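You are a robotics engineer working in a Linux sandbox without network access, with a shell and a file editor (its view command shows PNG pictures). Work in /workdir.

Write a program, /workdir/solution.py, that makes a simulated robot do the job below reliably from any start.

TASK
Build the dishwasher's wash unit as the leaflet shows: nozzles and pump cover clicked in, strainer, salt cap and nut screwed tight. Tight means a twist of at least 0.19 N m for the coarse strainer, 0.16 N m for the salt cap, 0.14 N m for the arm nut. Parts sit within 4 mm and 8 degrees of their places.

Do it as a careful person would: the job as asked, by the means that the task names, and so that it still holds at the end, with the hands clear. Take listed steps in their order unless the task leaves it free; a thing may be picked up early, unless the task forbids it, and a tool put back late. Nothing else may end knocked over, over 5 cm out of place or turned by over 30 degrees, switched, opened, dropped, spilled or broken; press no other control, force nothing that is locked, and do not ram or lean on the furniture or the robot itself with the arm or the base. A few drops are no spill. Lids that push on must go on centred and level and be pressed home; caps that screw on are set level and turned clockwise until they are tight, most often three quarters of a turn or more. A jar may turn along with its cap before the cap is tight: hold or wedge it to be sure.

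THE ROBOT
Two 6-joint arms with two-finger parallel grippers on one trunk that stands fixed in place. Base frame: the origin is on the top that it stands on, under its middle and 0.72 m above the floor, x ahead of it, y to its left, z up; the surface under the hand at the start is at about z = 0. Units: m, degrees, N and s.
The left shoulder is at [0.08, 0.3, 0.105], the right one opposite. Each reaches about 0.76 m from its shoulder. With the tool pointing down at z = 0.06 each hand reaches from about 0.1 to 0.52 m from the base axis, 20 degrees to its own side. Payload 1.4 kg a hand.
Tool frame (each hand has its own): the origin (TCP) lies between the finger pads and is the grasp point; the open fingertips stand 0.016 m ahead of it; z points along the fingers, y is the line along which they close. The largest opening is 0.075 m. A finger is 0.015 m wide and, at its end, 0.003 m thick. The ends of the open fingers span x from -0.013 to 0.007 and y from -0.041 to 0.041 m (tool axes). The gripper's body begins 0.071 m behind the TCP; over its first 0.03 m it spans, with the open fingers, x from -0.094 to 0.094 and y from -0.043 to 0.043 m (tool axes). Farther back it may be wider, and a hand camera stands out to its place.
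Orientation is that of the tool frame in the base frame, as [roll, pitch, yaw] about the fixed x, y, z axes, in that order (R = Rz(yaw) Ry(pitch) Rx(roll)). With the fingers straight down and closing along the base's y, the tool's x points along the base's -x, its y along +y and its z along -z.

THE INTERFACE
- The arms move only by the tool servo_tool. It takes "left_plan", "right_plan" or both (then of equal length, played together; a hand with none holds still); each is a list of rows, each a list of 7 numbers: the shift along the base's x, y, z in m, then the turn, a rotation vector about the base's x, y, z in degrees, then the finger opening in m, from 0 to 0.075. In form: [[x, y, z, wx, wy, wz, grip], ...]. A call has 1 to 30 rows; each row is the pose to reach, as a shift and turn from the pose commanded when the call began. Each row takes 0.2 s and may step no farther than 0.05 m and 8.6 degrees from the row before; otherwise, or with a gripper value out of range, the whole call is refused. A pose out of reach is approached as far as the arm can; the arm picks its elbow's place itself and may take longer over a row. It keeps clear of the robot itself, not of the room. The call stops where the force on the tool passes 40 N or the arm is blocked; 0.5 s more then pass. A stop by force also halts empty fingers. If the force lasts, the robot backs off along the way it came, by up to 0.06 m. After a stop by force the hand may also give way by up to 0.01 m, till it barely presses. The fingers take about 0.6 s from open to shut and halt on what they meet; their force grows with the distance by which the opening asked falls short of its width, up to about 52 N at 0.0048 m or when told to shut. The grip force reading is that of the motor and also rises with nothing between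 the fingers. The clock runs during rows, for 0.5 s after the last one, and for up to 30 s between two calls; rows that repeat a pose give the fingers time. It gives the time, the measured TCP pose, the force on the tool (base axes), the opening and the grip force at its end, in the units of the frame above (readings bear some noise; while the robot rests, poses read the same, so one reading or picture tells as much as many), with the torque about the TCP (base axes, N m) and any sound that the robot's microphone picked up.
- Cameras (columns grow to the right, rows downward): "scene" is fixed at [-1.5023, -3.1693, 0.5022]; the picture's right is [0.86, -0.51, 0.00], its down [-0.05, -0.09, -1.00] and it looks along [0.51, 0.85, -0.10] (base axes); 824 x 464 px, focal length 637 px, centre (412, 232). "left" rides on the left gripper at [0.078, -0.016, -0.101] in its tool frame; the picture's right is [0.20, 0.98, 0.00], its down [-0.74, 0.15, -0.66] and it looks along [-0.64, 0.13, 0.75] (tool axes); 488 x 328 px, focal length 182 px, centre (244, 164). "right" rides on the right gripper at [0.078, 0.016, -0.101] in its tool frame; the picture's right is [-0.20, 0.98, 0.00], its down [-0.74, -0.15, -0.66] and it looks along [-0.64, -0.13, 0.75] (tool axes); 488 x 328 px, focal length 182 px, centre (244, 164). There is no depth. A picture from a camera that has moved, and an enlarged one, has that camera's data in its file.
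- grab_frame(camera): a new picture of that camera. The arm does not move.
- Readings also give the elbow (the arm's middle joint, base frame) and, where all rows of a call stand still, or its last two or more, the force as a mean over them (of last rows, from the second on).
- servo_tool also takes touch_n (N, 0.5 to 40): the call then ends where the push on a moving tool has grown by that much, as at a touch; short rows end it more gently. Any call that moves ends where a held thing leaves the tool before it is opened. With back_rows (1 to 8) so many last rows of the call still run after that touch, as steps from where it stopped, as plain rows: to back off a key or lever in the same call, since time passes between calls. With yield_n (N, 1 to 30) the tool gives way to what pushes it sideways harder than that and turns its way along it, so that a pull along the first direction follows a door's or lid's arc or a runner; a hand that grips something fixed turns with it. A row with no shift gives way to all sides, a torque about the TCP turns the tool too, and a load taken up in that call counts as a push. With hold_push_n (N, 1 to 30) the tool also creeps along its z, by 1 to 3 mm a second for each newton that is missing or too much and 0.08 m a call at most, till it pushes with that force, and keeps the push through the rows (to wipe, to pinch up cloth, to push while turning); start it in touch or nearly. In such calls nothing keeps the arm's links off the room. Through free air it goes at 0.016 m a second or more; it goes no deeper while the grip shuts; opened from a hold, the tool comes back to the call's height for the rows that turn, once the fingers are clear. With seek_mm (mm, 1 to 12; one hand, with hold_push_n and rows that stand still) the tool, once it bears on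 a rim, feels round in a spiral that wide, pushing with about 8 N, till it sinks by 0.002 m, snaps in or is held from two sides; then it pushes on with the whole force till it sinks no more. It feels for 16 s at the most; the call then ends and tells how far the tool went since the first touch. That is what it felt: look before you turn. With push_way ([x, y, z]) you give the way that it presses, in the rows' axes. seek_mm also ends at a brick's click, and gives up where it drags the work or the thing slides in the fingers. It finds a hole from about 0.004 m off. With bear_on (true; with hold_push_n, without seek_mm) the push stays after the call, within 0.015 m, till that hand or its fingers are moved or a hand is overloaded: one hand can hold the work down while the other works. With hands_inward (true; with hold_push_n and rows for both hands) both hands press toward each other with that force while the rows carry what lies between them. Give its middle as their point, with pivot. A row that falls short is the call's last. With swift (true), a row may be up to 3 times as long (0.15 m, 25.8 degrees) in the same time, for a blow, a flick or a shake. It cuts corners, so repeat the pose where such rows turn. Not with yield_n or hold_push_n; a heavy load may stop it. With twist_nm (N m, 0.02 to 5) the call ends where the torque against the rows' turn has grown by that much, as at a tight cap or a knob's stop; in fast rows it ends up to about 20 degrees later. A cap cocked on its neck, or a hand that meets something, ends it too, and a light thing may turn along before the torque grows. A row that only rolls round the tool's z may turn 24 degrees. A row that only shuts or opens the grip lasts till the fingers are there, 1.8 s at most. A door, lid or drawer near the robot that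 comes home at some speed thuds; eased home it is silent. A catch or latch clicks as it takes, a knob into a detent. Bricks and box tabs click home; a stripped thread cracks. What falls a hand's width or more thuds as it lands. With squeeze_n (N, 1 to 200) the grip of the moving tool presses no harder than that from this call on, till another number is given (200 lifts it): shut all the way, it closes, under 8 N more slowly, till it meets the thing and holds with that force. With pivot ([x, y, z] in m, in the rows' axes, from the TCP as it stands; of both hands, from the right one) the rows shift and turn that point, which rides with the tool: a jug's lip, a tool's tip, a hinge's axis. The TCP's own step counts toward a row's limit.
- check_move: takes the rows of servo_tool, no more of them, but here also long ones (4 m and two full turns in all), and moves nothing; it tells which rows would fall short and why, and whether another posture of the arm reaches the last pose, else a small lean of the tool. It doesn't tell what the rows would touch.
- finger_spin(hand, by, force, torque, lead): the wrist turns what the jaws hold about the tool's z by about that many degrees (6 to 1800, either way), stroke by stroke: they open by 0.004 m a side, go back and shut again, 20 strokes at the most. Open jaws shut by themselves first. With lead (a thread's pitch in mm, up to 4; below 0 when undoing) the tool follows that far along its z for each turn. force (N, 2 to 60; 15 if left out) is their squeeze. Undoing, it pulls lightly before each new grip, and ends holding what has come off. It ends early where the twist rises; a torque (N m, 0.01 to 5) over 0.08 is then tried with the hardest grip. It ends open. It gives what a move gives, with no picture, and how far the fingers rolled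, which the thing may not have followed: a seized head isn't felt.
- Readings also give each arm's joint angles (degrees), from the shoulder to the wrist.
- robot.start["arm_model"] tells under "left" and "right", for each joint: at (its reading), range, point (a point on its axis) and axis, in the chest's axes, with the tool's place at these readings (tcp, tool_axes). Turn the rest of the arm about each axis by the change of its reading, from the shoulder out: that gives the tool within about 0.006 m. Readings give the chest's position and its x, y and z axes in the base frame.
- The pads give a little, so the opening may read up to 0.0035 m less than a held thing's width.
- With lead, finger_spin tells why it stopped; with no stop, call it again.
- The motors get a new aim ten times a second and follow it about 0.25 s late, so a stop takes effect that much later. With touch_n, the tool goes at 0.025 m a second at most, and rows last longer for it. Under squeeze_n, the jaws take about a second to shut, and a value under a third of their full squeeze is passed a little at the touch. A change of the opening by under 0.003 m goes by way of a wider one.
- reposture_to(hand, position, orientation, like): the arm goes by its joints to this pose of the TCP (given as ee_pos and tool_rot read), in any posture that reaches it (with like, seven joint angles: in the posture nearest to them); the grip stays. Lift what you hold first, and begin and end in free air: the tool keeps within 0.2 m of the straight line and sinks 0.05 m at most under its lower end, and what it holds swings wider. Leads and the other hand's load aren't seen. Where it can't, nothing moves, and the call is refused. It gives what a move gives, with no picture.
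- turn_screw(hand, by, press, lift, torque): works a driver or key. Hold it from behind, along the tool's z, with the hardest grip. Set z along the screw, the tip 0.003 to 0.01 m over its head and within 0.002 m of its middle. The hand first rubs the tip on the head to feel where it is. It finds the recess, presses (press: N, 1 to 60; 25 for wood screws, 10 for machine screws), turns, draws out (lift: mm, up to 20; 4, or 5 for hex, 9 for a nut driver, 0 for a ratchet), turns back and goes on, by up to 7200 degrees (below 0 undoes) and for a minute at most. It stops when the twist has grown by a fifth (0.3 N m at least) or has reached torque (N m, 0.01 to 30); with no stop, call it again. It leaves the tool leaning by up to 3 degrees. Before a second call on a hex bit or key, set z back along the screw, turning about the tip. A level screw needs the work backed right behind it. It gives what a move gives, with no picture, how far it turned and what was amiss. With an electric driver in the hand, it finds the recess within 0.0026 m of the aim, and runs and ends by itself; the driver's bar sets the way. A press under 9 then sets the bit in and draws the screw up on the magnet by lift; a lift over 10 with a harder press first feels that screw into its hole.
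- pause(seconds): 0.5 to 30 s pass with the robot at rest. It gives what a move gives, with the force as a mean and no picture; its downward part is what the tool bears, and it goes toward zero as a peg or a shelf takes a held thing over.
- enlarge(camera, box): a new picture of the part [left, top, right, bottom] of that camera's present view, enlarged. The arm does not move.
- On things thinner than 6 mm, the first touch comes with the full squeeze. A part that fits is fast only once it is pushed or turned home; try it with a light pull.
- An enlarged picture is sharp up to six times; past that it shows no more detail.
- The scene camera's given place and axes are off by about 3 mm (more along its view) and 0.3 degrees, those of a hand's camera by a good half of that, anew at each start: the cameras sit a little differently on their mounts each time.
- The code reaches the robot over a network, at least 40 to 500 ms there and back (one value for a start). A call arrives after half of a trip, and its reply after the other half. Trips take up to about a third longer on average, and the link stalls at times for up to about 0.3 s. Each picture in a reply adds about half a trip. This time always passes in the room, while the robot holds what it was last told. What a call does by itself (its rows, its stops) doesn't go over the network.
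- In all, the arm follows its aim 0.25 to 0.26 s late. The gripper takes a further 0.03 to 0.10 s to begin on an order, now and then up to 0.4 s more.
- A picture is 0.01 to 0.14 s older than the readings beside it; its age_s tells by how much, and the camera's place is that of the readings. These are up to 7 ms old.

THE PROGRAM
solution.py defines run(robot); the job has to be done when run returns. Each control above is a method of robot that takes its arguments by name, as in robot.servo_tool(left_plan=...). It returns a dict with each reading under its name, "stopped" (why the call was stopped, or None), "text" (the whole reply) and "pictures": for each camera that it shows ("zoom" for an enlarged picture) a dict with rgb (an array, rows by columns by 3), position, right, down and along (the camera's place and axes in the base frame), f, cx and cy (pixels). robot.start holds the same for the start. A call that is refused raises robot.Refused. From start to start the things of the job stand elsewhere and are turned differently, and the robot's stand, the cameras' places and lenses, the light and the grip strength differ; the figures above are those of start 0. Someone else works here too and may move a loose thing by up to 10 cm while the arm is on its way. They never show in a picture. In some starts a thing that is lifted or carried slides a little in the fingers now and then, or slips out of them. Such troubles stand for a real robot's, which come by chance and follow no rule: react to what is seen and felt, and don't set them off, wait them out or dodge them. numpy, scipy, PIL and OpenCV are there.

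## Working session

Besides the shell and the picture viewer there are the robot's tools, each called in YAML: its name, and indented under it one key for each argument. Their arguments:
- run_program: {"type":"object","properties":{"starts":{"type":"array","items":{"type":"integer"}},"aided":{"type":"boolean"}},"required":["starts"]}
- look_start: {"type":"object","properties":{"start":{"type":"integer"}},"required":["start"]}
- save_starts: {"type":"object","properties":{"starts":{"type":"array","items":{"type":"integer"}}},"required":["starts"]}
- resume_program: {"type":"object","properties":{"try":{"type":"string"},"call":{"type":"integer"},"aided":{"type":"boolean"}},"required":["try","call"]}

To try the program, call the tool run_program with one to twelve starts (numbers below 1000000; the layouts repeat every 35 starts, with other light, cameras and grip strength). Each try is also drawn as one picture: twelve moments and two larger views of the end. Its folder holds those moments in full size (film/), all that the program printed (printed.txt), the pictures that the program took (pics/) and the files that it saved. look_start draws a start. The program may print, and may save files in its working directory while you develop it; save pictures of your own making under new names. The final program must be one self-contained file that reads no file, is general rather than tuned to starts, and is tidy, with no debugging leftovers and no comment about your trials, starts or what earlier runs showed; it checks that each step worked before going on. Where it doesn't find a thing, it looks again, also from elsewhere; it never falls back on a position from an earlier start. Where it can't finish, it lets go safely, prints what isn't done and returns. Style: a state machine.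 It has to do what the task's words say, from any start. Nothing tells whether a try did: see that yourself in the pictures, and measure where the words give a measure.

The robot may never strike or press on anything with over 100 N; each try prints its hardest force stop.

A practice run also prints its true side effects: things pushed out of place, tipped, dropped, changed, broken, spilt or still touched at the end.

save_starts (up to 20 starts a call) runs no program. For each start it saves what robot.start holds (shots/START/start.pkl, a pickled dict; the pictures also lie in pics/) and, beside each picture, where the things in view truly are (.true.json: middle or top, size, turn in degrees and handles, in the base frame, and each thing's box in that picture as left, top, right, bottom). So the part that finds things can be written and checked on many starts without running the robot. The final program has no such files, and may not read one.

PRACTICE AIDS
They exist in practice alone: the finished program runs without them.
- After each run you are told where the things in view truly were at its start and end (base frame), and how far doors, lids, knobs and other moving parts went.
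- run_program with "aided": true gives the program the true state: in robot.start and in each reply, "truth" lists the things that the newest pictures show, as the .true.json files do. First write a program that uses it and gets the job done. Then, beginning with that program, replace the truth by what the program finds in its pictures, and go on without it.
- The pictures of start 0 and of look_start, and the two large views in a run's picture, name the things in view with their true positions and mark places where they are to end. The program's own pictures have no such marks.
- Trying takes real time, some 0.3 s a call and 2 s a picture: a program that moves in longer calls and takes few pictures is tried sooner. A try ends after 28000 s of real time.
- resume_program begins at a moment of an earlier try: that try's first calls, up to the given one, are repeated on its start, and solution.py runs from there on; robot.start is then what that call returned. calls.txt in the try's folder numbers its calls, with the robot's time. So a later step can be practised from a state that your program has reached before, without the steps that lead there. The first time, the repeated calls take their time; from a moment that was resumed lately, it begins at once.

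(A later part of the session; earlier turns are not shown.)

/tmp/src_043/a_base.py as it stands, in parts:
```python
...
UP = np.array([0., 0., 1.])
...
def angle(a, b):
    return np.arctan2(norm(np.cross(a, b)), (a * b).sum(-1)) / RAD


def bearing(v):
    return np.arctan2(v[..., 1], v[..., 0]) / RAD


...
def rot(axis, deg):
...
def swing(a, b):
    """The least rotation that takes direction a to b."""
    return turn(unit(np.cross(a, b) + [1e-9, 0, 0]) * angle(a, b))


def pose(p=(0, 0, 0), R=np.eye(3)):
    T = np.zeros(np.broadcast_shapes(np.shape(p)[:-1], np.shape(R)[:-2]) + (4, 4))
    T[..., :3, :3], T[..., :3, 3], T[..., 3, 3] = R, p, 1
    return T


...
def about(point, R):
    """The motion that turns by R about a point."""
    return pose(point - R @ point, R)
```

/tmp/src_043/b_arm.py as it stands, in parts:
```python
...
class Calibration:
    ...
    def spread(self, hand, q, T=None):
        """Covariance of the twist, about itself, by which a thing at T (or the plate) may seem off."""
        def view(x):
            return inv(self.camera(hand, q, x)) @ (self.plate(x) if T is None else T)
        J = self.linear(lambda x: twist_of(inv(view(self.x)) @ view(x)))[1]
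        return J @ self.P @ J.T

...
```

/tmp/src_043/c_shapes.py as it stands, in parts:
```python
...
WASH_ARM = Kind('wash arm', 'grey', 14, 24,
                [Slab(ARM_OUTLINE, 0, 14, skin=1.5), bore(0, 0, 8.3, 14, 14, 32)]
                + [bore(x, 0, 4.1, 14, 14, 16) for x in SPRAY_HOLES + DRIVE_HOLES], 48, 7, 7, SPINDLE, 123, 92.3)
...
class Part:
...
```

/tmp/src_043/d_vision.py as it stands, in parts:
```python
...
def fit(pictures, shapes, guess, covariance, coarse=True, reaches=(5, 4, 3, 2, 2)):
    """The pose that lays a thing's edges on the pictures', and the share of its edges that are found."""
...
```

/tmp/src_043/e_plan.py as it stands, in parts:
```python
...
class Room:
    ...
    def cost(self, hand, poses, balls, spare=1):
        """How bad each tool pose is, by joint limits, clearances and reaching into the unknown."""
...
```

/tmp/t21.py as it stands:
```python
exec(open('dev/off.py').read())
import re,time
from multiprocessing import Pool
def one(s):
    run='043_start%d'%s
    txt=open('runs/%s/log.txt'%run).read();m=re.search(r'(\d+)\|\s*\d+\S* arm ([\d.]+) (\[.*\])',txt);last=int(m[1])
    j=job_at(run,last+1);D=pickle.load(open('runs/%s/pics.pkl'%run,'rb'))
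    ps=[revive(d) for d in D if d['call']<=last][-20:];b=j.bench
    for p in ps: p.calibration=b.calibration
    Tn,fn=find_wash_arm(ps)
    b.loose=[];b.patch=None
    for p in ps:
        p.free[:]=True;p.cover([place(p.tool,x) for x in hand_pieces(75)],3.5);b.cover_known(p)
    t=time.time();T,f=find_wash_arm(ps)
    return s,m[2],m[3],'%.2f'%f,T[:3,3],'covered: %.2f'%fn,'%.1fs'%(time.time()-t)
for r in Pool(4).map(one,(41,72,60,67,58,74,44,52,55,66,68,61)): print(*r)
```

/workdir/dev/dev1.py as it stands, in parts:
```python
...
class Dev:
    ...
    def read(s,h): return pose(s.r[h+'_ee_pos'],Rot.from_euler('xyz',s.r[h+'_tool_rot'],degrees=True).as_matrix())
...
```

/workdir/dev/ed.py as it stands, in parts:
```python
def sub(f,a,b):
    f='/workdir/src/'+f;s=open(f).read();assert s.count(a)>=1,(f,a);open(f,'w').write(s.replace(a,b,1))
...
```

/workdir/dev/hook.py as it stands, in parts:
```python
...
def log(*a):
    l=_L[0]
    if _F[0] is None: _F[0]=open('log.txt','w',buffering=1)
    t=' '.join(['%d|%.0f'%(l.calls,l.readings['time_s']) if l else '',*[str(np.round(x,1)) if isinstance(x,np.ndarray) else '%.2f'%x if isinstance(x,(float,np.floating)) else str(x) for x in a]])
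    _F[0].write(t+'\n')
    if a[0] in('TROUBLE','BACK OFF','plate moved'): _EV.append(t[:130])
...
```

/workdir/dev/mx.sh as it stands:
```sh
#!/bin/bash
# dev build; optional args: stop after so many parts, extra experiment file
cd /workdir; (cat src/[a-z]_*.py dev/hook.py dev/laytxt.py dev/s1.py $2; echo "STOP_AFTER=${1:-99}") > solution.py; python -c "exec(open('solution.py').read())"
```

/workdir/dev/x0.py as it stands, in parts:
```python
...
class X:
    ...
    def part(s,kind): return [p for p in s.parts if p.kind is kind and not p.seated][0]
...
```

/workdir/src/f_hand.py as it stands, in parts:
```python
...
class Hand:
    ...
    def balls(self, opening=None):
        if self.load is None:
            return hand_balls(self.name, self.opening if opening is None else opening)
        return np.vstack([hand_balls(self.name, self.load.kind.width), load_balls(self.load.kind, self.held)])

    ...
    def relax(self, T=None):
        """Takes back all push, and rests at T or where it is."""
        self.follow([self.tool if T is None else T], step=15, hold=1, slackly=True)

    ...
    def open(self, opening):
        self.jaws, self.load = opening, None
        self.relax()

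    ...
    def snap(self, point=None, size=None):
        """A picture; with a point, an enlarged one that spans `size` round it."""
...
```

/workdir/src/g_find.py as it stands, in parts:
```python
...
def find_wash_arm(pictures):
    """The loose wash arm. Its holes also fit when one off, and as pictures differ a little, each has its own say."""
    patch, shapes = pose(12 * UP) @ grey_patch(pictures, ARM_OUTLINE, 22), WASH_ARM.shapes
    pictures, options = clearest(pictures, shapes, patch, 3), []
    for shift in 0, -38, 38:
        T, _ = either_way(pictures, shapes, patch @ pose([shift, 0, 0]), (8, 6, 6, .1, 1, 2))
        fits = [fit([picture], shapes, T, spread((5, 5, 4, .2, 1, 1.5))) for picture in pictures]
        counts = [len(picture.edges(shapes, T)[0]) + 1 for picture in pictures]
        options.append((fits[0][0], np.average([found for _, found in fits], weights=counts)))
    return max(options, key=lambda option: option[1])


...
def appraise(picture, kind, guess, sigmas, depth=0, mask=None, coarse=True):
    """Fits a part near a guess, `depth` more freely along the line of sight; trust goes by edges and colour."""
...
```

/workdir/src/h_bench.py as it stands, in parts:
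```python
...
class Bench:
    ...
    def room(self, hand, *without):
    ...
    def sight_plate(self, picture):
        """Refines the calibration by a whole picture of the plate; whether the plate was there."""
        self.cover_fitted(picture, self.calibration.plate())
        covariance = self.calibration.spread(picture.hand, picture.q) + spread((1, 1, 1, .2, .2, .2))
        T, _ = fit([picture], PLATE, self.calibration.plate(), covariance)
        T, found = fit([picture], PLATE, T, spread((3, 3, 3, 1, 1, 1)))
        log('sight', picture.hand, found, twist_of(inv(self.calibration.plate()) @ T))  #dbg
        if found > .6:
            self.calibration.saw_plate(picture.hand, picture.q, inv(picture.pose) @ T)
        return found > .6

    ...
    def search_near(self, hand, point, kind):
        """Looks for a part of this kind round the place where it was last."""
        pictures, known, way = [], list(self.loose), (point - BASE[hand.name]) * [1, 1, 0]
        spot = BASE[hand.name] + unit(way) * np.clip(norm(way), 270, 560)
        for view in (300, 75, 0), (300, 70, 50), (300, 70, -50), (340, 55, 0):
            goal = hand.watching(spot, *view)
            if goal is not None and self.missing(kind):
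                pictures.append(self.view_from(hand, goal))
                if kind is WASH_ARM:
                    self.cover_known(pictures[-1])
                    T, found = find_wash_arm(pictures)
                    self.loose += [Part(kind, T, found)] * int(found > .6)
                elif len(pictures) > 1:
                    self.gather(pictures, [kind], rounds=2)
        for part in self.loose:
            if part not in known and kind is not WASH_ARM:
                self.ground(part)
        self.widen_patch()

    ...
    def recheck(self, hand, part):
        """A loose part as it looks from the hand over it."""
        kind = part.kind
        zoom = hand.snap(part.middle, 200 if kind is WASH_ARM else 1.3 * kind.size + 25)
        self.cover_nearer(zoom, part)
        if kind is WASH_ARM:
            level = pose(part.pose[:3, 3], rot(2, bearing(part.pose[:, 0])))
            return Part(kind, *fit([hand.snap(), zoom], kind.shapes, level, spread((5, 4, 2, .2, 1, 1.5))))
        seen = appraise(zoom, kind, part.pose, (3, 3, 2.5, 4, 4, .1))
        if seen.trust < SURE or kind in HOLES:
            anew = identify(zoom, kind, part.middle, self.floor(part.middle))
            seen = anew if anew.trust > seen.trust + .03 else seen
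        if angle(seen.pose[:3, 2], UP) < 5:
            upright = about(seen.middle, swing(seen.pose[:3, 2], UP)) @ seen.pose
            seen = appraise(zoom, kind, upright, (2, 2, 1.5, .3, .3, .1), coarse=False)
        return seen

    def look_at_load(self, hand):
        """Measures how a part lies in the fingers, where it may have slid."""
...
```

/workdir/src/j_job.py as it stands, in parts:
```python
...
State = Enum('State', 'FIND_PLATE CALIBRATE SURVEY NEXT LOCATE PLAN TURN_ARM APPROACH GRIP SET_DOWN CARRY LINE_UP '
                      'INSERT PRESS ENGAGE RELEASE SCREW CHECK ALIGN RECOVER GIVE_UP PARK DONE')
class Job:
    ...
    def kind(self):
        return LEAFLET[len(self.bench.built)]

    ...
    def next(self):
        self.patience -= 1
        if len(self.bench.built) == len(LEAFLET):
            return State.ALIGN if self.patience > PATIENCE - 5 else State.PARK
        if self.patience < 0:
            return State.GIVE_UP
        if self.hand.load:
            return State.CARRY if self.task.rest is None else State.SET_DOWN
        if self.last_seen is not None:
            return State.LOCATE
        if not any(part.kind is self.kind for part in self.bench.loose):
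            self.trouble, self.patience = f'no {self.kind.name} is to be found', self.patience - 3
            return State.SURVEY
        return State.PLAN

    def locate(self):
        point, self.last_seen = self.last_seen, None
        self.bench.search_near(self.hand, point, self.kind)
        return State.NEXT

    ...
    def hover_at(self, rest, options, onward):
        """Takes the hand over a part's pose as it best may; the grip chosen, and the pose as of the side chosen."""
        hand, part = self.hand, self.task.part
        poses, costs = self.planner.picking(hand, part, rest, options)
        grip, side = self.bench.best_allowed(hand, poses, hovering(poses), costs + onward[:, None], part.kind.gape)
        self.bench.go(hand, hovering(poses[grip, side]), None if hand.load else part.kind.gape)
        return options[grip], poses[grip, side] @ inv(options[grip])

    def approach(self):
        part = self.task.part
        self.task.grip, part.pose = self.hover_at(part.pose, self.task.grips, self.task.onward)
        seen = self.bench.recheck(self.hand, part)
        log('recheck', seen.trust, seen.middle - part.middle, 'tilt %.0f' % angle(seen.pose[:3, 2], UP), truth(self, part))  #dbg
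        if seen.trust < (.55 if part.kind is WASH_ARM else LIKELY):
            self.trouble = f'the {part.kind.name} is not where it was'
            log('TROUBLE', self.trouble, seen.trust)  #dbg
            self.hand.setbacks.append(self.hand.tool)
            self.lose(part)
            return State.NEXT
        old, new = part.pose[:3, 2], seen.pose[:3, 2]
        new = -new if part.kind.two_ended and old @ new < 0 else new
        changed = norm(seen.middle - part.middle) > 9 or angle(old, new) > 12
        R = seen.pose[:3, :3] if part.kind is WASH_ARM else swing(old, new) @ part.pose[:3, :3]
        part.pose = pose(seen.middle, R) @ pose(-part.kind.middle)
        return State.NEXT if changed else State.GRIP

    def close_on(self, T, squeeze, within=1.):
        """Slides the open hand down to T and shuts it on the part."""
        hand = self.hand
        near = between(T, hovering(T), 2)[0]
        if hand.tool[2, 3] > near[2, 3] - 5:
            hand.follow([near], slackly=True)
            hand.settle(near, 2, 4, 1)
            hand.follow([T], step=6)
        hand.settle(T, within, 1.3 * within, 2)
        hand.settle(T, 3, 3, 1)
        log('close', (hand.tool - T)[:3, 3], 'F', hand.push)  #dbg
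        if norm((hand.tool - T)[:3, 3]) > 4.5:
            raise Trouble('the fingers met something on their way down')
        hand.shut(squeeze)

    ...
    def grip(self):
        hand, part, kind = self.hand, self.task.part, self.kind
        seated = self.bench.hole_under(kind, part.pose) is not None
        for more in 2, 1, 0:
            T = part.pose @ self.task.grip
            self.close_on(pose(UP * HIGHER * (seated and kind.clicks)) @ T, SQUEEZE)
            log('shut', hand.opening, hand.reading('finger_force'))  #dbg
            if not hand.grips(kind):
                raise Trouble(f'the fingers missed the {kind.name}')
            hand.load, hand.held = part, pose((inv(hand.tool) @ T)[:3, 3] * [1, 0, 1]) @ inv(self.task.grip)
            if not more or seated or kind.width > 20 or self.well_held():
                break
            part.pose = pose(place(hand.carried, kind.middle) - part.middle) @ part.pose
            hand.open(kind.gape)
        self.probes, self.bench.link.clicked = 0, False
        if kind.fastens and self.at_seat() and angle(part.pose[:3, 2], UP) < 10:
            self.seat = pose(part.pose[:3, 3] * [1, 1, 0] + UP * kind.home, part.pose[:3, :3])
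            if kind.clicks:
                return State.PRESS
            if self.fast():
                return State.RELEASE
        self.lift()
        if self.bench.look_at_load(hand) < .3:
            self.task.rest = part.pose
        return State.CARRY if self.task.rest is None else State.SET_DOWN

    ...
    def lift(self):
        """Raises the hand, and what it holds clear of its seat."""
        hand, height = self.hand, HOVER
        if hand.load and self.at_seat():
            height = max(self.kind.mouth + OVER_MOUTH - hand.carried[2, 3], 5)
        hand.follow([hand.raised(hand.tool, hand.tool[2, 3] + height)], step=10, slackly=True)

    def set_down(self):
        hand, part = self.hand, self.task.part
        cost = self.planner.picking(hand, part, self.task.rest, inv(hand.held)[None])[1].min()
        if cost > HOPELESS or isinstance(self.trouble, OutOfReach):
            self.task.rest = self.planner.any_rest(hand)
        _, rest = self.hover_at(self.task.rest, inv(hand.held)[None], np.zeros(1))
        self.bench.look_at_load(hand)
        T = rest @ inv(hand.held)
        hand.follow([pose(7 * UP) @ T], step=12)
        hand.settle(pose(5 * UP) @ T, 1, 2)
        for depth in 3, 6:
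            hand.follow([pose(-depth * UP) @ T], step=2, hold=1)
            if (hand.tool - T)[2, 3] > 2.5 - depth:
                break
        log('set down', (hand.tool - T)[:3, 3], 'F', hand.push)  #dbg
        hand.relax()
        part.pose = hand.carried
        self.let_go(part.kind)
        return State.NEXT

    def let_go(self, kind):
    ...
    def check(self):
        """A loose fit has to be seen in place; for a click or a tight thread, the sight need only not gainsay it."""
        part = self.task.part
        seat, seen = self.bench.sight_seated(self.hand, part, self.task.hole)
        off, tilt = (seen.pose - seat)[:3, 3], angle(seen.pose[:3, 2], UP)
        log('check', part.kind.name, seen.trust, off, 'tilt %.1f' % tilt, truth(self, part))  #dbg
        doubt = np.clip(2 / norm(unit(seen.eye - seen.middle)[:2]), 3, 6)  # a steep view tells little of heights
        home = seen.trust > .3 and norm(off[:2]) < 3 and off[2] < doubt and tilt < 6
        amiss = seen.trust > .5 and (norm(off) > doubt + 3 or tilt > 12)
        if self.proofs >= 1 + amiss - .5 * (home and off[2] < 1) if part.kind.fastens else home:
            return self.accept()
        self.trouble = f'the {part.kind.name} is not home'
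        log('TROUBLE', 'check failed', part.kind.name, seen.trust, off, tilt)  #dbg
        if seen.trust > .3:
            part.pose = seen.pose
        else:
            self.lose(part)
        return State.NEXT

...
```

View /workdir/pics/a.png

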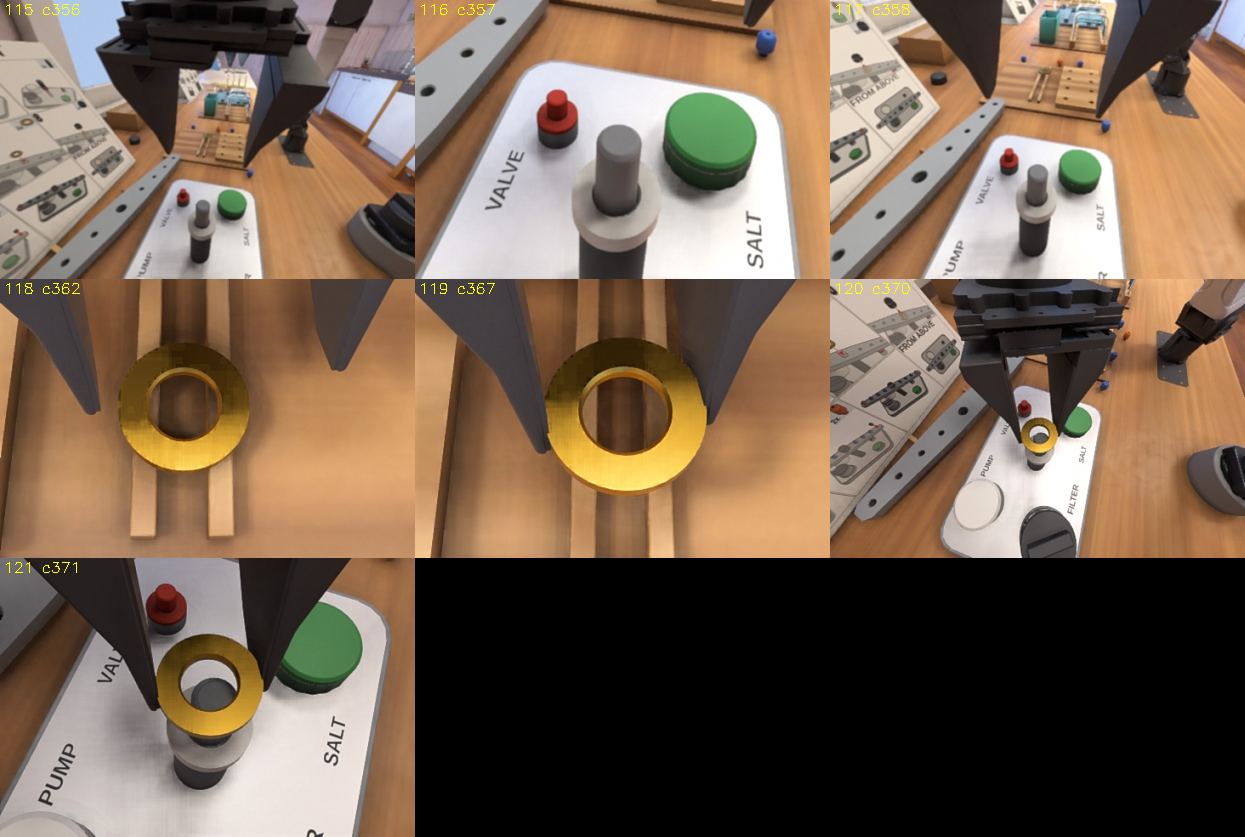

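```bash
cd /workdir; grep -h -o "TROUBLE [A-Z_]* the [a-z ]* slipped out" runs/04*/log.txt runs/03[5-9]*/log.txt | sort | uniq -c; echo; grep -c "== CARRY" runs/04*/log.txt | awk -F: '{s+=$2}END{print s, NR}'; grep -h "^[0-9|]* plan wash arm" runs/04*/log.txt runs/03[5-9]*/log.txt | wc -l; sed -n 108,146p src/d_vision.py
```

```text
      1 TROUBLE CARRY the drive nozzle slipped out
      4 TROUBLE CARRY the spray nozzle slipped out
      1 TROUBLE CARRY the wash arm slipped out
      1 TROUBLE FIND_PLATE the wash arm slipped out
      1 TROUBLE SET_DOWN the spray nozzle slipped out
      1 TROUBLE SET_DOWN the wash arm slipped out

555 32
39

def pieces(shapes, T):
    return [place(T, solid) for shape in shapes for solid in shape.solids()]


def spread(sigmas, centre=(0, 0, 0)):
    """Covariance of a twist, from its spreads about a centre."""
    A = np.eye(6)
    A[:3, 3:] = np.cross(centre, np.eye(3)).T * RAD
    return A @ np.diag(np.square(sigmas)) @ A.T


def search(picture, shapes, T, covariance, draws=900):
    """Coarse pose: draws poses round T and narrows in on those whose edges lie on the picture's."""
    points, Q, normals = picture.edges(shapes, T)
    if len(points) < 12:
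        return T
    rng = np.random.default_rng(0)
    keep = rng.permutation(len(points))[:200]
    points, (nx, ny) = np.float32(np.c_[points[keep], np.ones(len(keep))].T), normals[keep].T
    doubled = np.float32(np.c_[nx * nx - ny * ny, 2 * nx * ny]).ravel() / len(keep)
    lens = np.c_[picture.f * np.eye(3, 2), [*picture.centre, 1]] @ (inv(picture.pose) @ T)[:3]
    root = np.linalg.cholesky(covariance + 1e-9 * np.eye(6))

    def pixels(z):
        x, y, depth = np.float32(lens @ twist(z @ root.T)).swapaxes(0, 1).copy() @ points
        return x / depth.clip(1), y / depth.clip(1)

    z = rng.normal(size=(3 * draws, 6))
    scatter = np.std(pixels(z[:50]), axis=1).mean()
    for blur in np.geomspace(np.clip(scatter / 4, 1.5, 8), 1.2, 5).round(1):
        score = cv2.remap(picture.field(blur), *pixels(z), cv2.INTER_LINEAR).reshape(len(z), -1) @ doubled
        best = z[np.argsort(.003 * (z * z).sum(1) - score)[:40]]
        z = best[rng.integers(0, 40, draws)]
        z = z + .6 * rng.multivariate_normal(np.zeros(6), np.cov(best.T) + 1e-4 * np.eye(6), draws)
        z[0] = best[0]
    return T @ twist(best[0] @ root.T)
```

```bash
cd /workdir; export OMP_NUM_THREADS=1; cat > /tmp/e3.py <<'EOF'
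exec(open('/workdir/dev/ed.py').read())
sub('g_find.py','(8, 6, 6, .1, 1, 2))','(8, 6, 8, .1, 2.5, 2))')
sub('h_bench.py','''            if found > .6:
                self.loose.append(Part(WASH_ARM, T, found))
            if found > .6 and not len(self.backdrop):''','''            if found > .68:
                self.loose.append(Part(WASH_ARM, T, found))
            if found > .68 and not len(self.backdrop):''')
sub('h_bench.py','int(found > .6)','int(found > .68)')
sub('h_bench.py','''            level = pose(part.pose[:3, 3], rot(2, bearing(part.pose[:, 0])))
            return Part(kind, *fit([hand.snap(), zoom], kind.shapes, level, spread((5, 4, 2, .2, 1, 1.5))))''',
'''            flat = pose(part.pose[:3, 3], rot(2, bearing(part.pose[:, 0])) @ rot(1, angle(part.pose[:3, 0], UP) - 90))
            return Part(kind, *fit([hand.snap(), zoom], kind.shapes, flat, spread((5, 4, 2.5, .2, 1.5, 1.5))))''')
sub('h_bench.py','''        if angle(seen.pose[:3, 2], UP) < 5:
            upright = about(seen.middle, swing(seen.pose[:3, 2], UP)) @ seen.pose
            seen = appraise(zoom, kind, upright, (2, 2, 1.5, .3, .3, .1), coarse=False)''','''        if not 5 < angle(seen.pose[:3, 2], UP) < 168:
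            plumb = about(seen.middle, swing(seen.pose[:3, 2], UP * np.sign(seen.pose[2, 2]))) @ seen.pose
            seen = appraise(zoom, kind, plumb, (2, 2, 1.5, .3, .3, .1), coarse=False)''')
sub('j_job.py','''        part.pose = pose(seen.middle, R) @ pose(-part.kind.middle)
        return State.NEXT if changed else State.GRIP''','''        poses = pose(seen.middle, np.array([part.pose[:3, :3], R])) @ pose(-part.kind.middle)
        planned, needed = self.bench.room(self.hand, part).cost(self.hand.name, poses @ self.task.grip, self.hand.balls())
        part.pose = poses[1]
        if needed > planned + 5: log('grasp got tighter', planned, needed)  #dbg
        return State.NEXT if changed or needed > planned + 5 else State.GRIP''')
sub('j_job.py','''                return State.RELEASE
        self.lift()
        if self.bench.look_at_load(hand) < .3:''','''                return State.RELEASE
        self.proofs = 0
        self.lift()
        if self.bench.look_at_load(hand) < .3:''')
sub('j_job.py','''        hand.relax()
        return State.RELEASE

    def back_off''','''        hand.relax()
        self.proofs += 1
        return State.RELEASE

    def back_off''')
sub('j_job.py','home = seen.trust > .3 and','home = seen.trust > (.4 if self.proofs else .6) and')
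sub('j_job.py','''        if seen.trust > .3:
            part.pose = seen.pose
        else:''','''        if seen.trust > .4:
            part.pose = seen.pose
        else:''')
EOF
python /tmp/e3.py; python - <<'EOF'
import re
s=open('/workdir/src/j_job.py').read()
a=s.index('    def approach');b=s.index('    def close_on')
t=s[a:b].replace("        part = self.task.part\n","        hand, part = self.hand, self.task.part\n").replace('self.hand.','hand.').replace('(self.hand,','(hand,')
open('/workdir/src/j_job.py','w').write(s[:a]+t+s[b:]);print(t)
EOF
python /tmp/t21.py | grep -v NEXT; dev/final.sh /tmp/fin.py; cat dev/hook.py | head -80
```

```text
    def approach(self):
        hand, part = self.hand, self.task.part
        self.task.grip, part.pose = self.hover_at(part.pose, self.task.grips, self.task.onward)
        seen = self.bench.recheck(hand, part)
        log('recheck', seen.trust, seen.middle - part.middle, 'tilt %.0f' % angle(seen.pose[:3, 2], UP), truth(self, part))  #dbg
        if seen.trust < (.55 if part.kind is WASH_ARM else LIKELY):
            self.trouble = f'the {part.kind.name} is not where it was'
            log('TROUBLE', self.trouble, seen.trust)  #dbg
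            hand.setbacks.append(hand.tool)
            self.lose(part)
            return State.NEXT
        old, new = part.pose[:3, 2], seen.pose[:3, 2]
        new = -new if part.kind.two_ended and old @ new < 0 else new
        changed = norm(seen.middle - part.middle) > 9 or angle(old, new) > 12
        R = seen.pose[:3, :3] if part.kind is WASH_ARM else swing(old, new) @ part.pose[:3, :3]
        poses = pose(seen.middle, np.array([part.pose[:3, :3], R])) @ pose(-part.kind.middle)
        planned, needed = self.bench.room(hand, part).cost(hand.name, poses @ self.task.grip, hand.balls())
        part.pose = poses[1]
        if needed > planned + 5: log('grasp got tighter', planned, needed)  #dbg
        return State.NEXT if changed or needed > planned + 5 else State.GRIP


41 0.59 [492.5  87.7   5.6] 0.95 [490.6   85.54   8.13] covered: 0.97 12.7s
72 0.56 [495.  -24.3  10. ] 0.93 [493.61 -24.87   9.58] covered: 0.93 12.2s
60 0.62 [454.7  66.2   7.4] 0.98 [454.68  66.03   7.76] covered: 0.49 12.3s
67 0.97 [494.3 -81.3  12.3] 0.98 [494.37 -81.17  12.12] covered: 0.57 8.9s
58 0.96 [450.4 217.8  11.9] 0.96 [449.91 217.99  12.41] covered: 0.30 11.2s
74 0.96 [485.8  76.7  11.8] 0.98 [483.17  77.69  12.58] covered: 0.57 10.1s
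44 0.95 [488.4 -38.2  12.5] 0.95 [489.03 -36.92  12.4 ] covered: 0.53 10.6s
52 0.82 [435.2  67.   12.7] 0.97 [436.51  66.92  12.13] covered: 0.54 11.2s
55 0.96 [ 490.8 -125.6   11. ] 0.98 [ 487.91 -124.83   12.04] covered: 0.21 11.0s
66 0.91 [ 483.  -158.6    9.4] 0.96 [ 479.9  -160.21   11.63] covered: 0.51 11.6s
68 0.96 [ 510.6 -128.1   11.9] 0.97 [ 509.79 -127.19   12.66] covered: 0.52 9.1s
61 0.97 [497.7  64.4  12.5] 0.97 [497.25  63.82  12.34] covered: 0.54 9.4s
2442 /tmp/fin.py
import pickle,time as _time,sys as _sys,os as _os,glob as _glob,traceback as _tb
np.set_printoptions(precision=2,suppress=True,linewidth=220)
_L=[None];_F=[None];_EV=[]
def log(*a):
    l=_L[0]
    if _F[0] is None: _F[0]=open('log.txt','w',buffering=1)
    t=' '.join(['%d|%.0f'%(l.calls,l.readings['time_s']) if l else '',*[str(np.round(x,1)) if isinstance(x,np.ndarray) else '%.2f'%x if isinstance(x,(float,np.floating)) else str(x) for x in a]])
    _F[0].write(t+'\n')
    if a[0] in('TROUBLE','BACK OFF','plate moved'): _EV.append(t[:130])
def watch(link,name,args,r):
    _L[0]=link;link.calls+=1
    for t in r.get('truth') or []: link.truth.setdefault(t['name'],[]);link.truth[t['name']]=[u for u in link.truth[t['name']] if u['call']==link.calls or ('nozzle' in t['name'] and 'board' not in t['name'] and np.linalg.norm(np.subtract(u['centre'],t['centre']))>.01)]+[dict(t,call=link.calls)]
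    ex=[l for l in r['text'].split('\n') if 'of its own' not in l and not l.startswith(('left_','right_','chest','time_s','left joints allow','right joints allow','taken','head','stops so far','stopped in'))]
    if (ex or r['stopped']) and name!='check_move': log(' #',name,r['stopped'] or '',' / '.join(ex)[:300])
def truth(job,part):
    c=job.bench.link.truth.get(part.kind.name)
    if not c: return ''
    t=min(c,key=lambda t:norm(np.array(t['centre'])*1000-part.middle)+100*(t['call']<job.bench.link.calls))
    return 'TRUE %s y%d t%d%s'%((np.array(t['centre'])*1000).round(),t['yaw'],t['tilt'],'' if t['call']==job.bench.link.calls else ' old')
def pack(p):
    d={k:v for k,v in p.__dict__.items() if k not in('smooth','directions','calibration','rgb','free','screens') and not k.startswith('_')}
    d['drawn']=[u.astype(np.float32) for u in d.get('drawn',[])[-3:]]
    d['png']=cv2.imencode('.jpg',p.rgb,[cv2.IMWRITE_JPEG_QUALITY,97,cv2.IMWRITE_JPEG_SAMPLING_FACTOR,cv2.IMWRITE_JPEG_SAMPLING_FACTOR_444])[1];d['free']=np.packbits(p.free);d['shape']=p.free.shape;return d
def keep(link,p):
    p.call=link.calls;link.pictures.append(p)
    for i,q in enumerate(link.pictures[:-4]):
        if not isinstance(q,dict) and _sys.getrefcount(q)<=5: link.pictures[i]=pack(q)
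def save(link): pickle.dump([p if isinstance(p,dict) else pack(p) for p in link.pictures],open('pics.pkl','wb'))
_KN={k.name:k for k in LEAFLET}
def snapshot(j):
    b=j.bench;t=j.task;ix=lambda p:b.loose.index(p) if p in b.loose else None
    return dict(x=b.calibration.x.copy(),P=b.calibration.P.copy(),calls=b.link.calls,clicked=b.link.clicked,time=b.link.readings['time_s'],loose=[(p.kind.name,p.pose.copy(),p.trust,p.eye) for p in b.loose],built=[(k.name,h) for k,h in b.built],
      bench={k:getattr(b,k) for k in('arm_yaw','boards','backdrop','patch')},hands=[dict(jaws=H.jaws,held=H.held,wood=H.wood,ordered=H.ordered,setbacks=list(H.setbacks),load=ix(H.load)) for H in b.hands],hand=b.hands.index(j.hand),
      task=t and (t.cost,ix(t.part),b.hands.index(t.hand),t.grips,t.onward,t.hole,t.rest,t.grip),job={k:(v.copy() if isinstance(v,np.ndarray) else v) for k,v in j.__dict__.items() if k not in('bench','planner','hand','task','trouble','pictures')})
def restore(j,d):
    b=j.bench;b.calibration.x,b.calibration.P,b.link.calls,b.link.clicked=d['x'],d['P'],d['calls'],d.get('clicked',False);b.__dict__.update(d['bench']);j.__dict__.update(d['job'])
    b.loose=[Part(_KN[n],*r) for n,*r in d['loose']];b.built=[(_KN[n],h) for n,h in d['built']];j.hand=b.hands[d['hand']]
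    for H,h in zip(b.hands,d['hands']): H.__dict__.update(h);H.load=None if h['load'] is None else b.loose[h['load']]
    t=d['task'];j.task=t and len(t)==8 and Plan(t[0],None if t[1] is None else b.loose[t[1]],b.hands[t[2]],*t[3:])
_S=[];_J=[None];_T=[0];CAP=2100
def entered(j,state):
    _J[0]=j;_L[0]=j.bench.link;log('==',state.name);_S.append((state.name,snapshot(j)))
    if state.name in('NEXT','RECOVER'): pickle.dump(_S,open('states.pkl','wb'))
    if state.name=='NEXT' and not j.bench.built and len(_S)<6 and j.bench.link.calls<200: report(j.bench)
    if state.name=='NEXT' and len(j.bench.built)>=STOP_AFTER or j.bench.link.readings['time_s']>_T[0]+CAP: raise SystemExit
def resumed(j,state):
    _J[0]=j;_L[0]=j.bench.link
    if j.bench.link.readings['time_s']<1: return state
    _T[0]=j.bench.link.readings['time_s'];run,call,name=(open('/workdir/resume.txt').read().split()+[None])[:3]
    S=[s for s in pickle.load(open(_glob.glob('/workdir/runs/%s*/states.pkl'%run)[0],'rb')) if s[1]['calls']==int(call) and name in(None,s[0])]
    restore(j,S[0][1]);return State[S[0][0]]
_run=run;_R0=_time.time()
def run(robot):
    try: _run(robot)
    except SystemExit: pass
    except Exception: print(_tb.format_exc()[-900:]);log(_tb.format_exc())
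    finally:
        j=_J[0];save(j.bench.link);pickle.dump(_S,open('states.pkl','wb'))
        print('built',len(j.bench.built),'calls',j.bench.link.calls,'cpu %.0f'%_time.process_time(),'real',_time.strftime('%H:%M',_time.gmtime(_R0)),'%.0f'%(_time.time()-_R0));print('\n'.join(_EV[:8]))

def strained(h):
    d=twist_of(inv(h.read_pose)@h.ordered);F=np.array(h.reading('wrist_force'))
    if _S and _S[-1][0] not in('PRESS',) and (norm(d[:3])>8 or norm(d[3:])>3.5 or norm(F)>9): log('  strain',h.name,(h.ordered-h.read_pose)[:3,3],norm(d[3:]),'F',F)
```

```bash
cd /workdir; export OMP_NUM_THREADS=1; dev/mx.sh && rm -rf /tmp/src_044 && cp -r src /tmp/src_044
```

```text
(no output)
```

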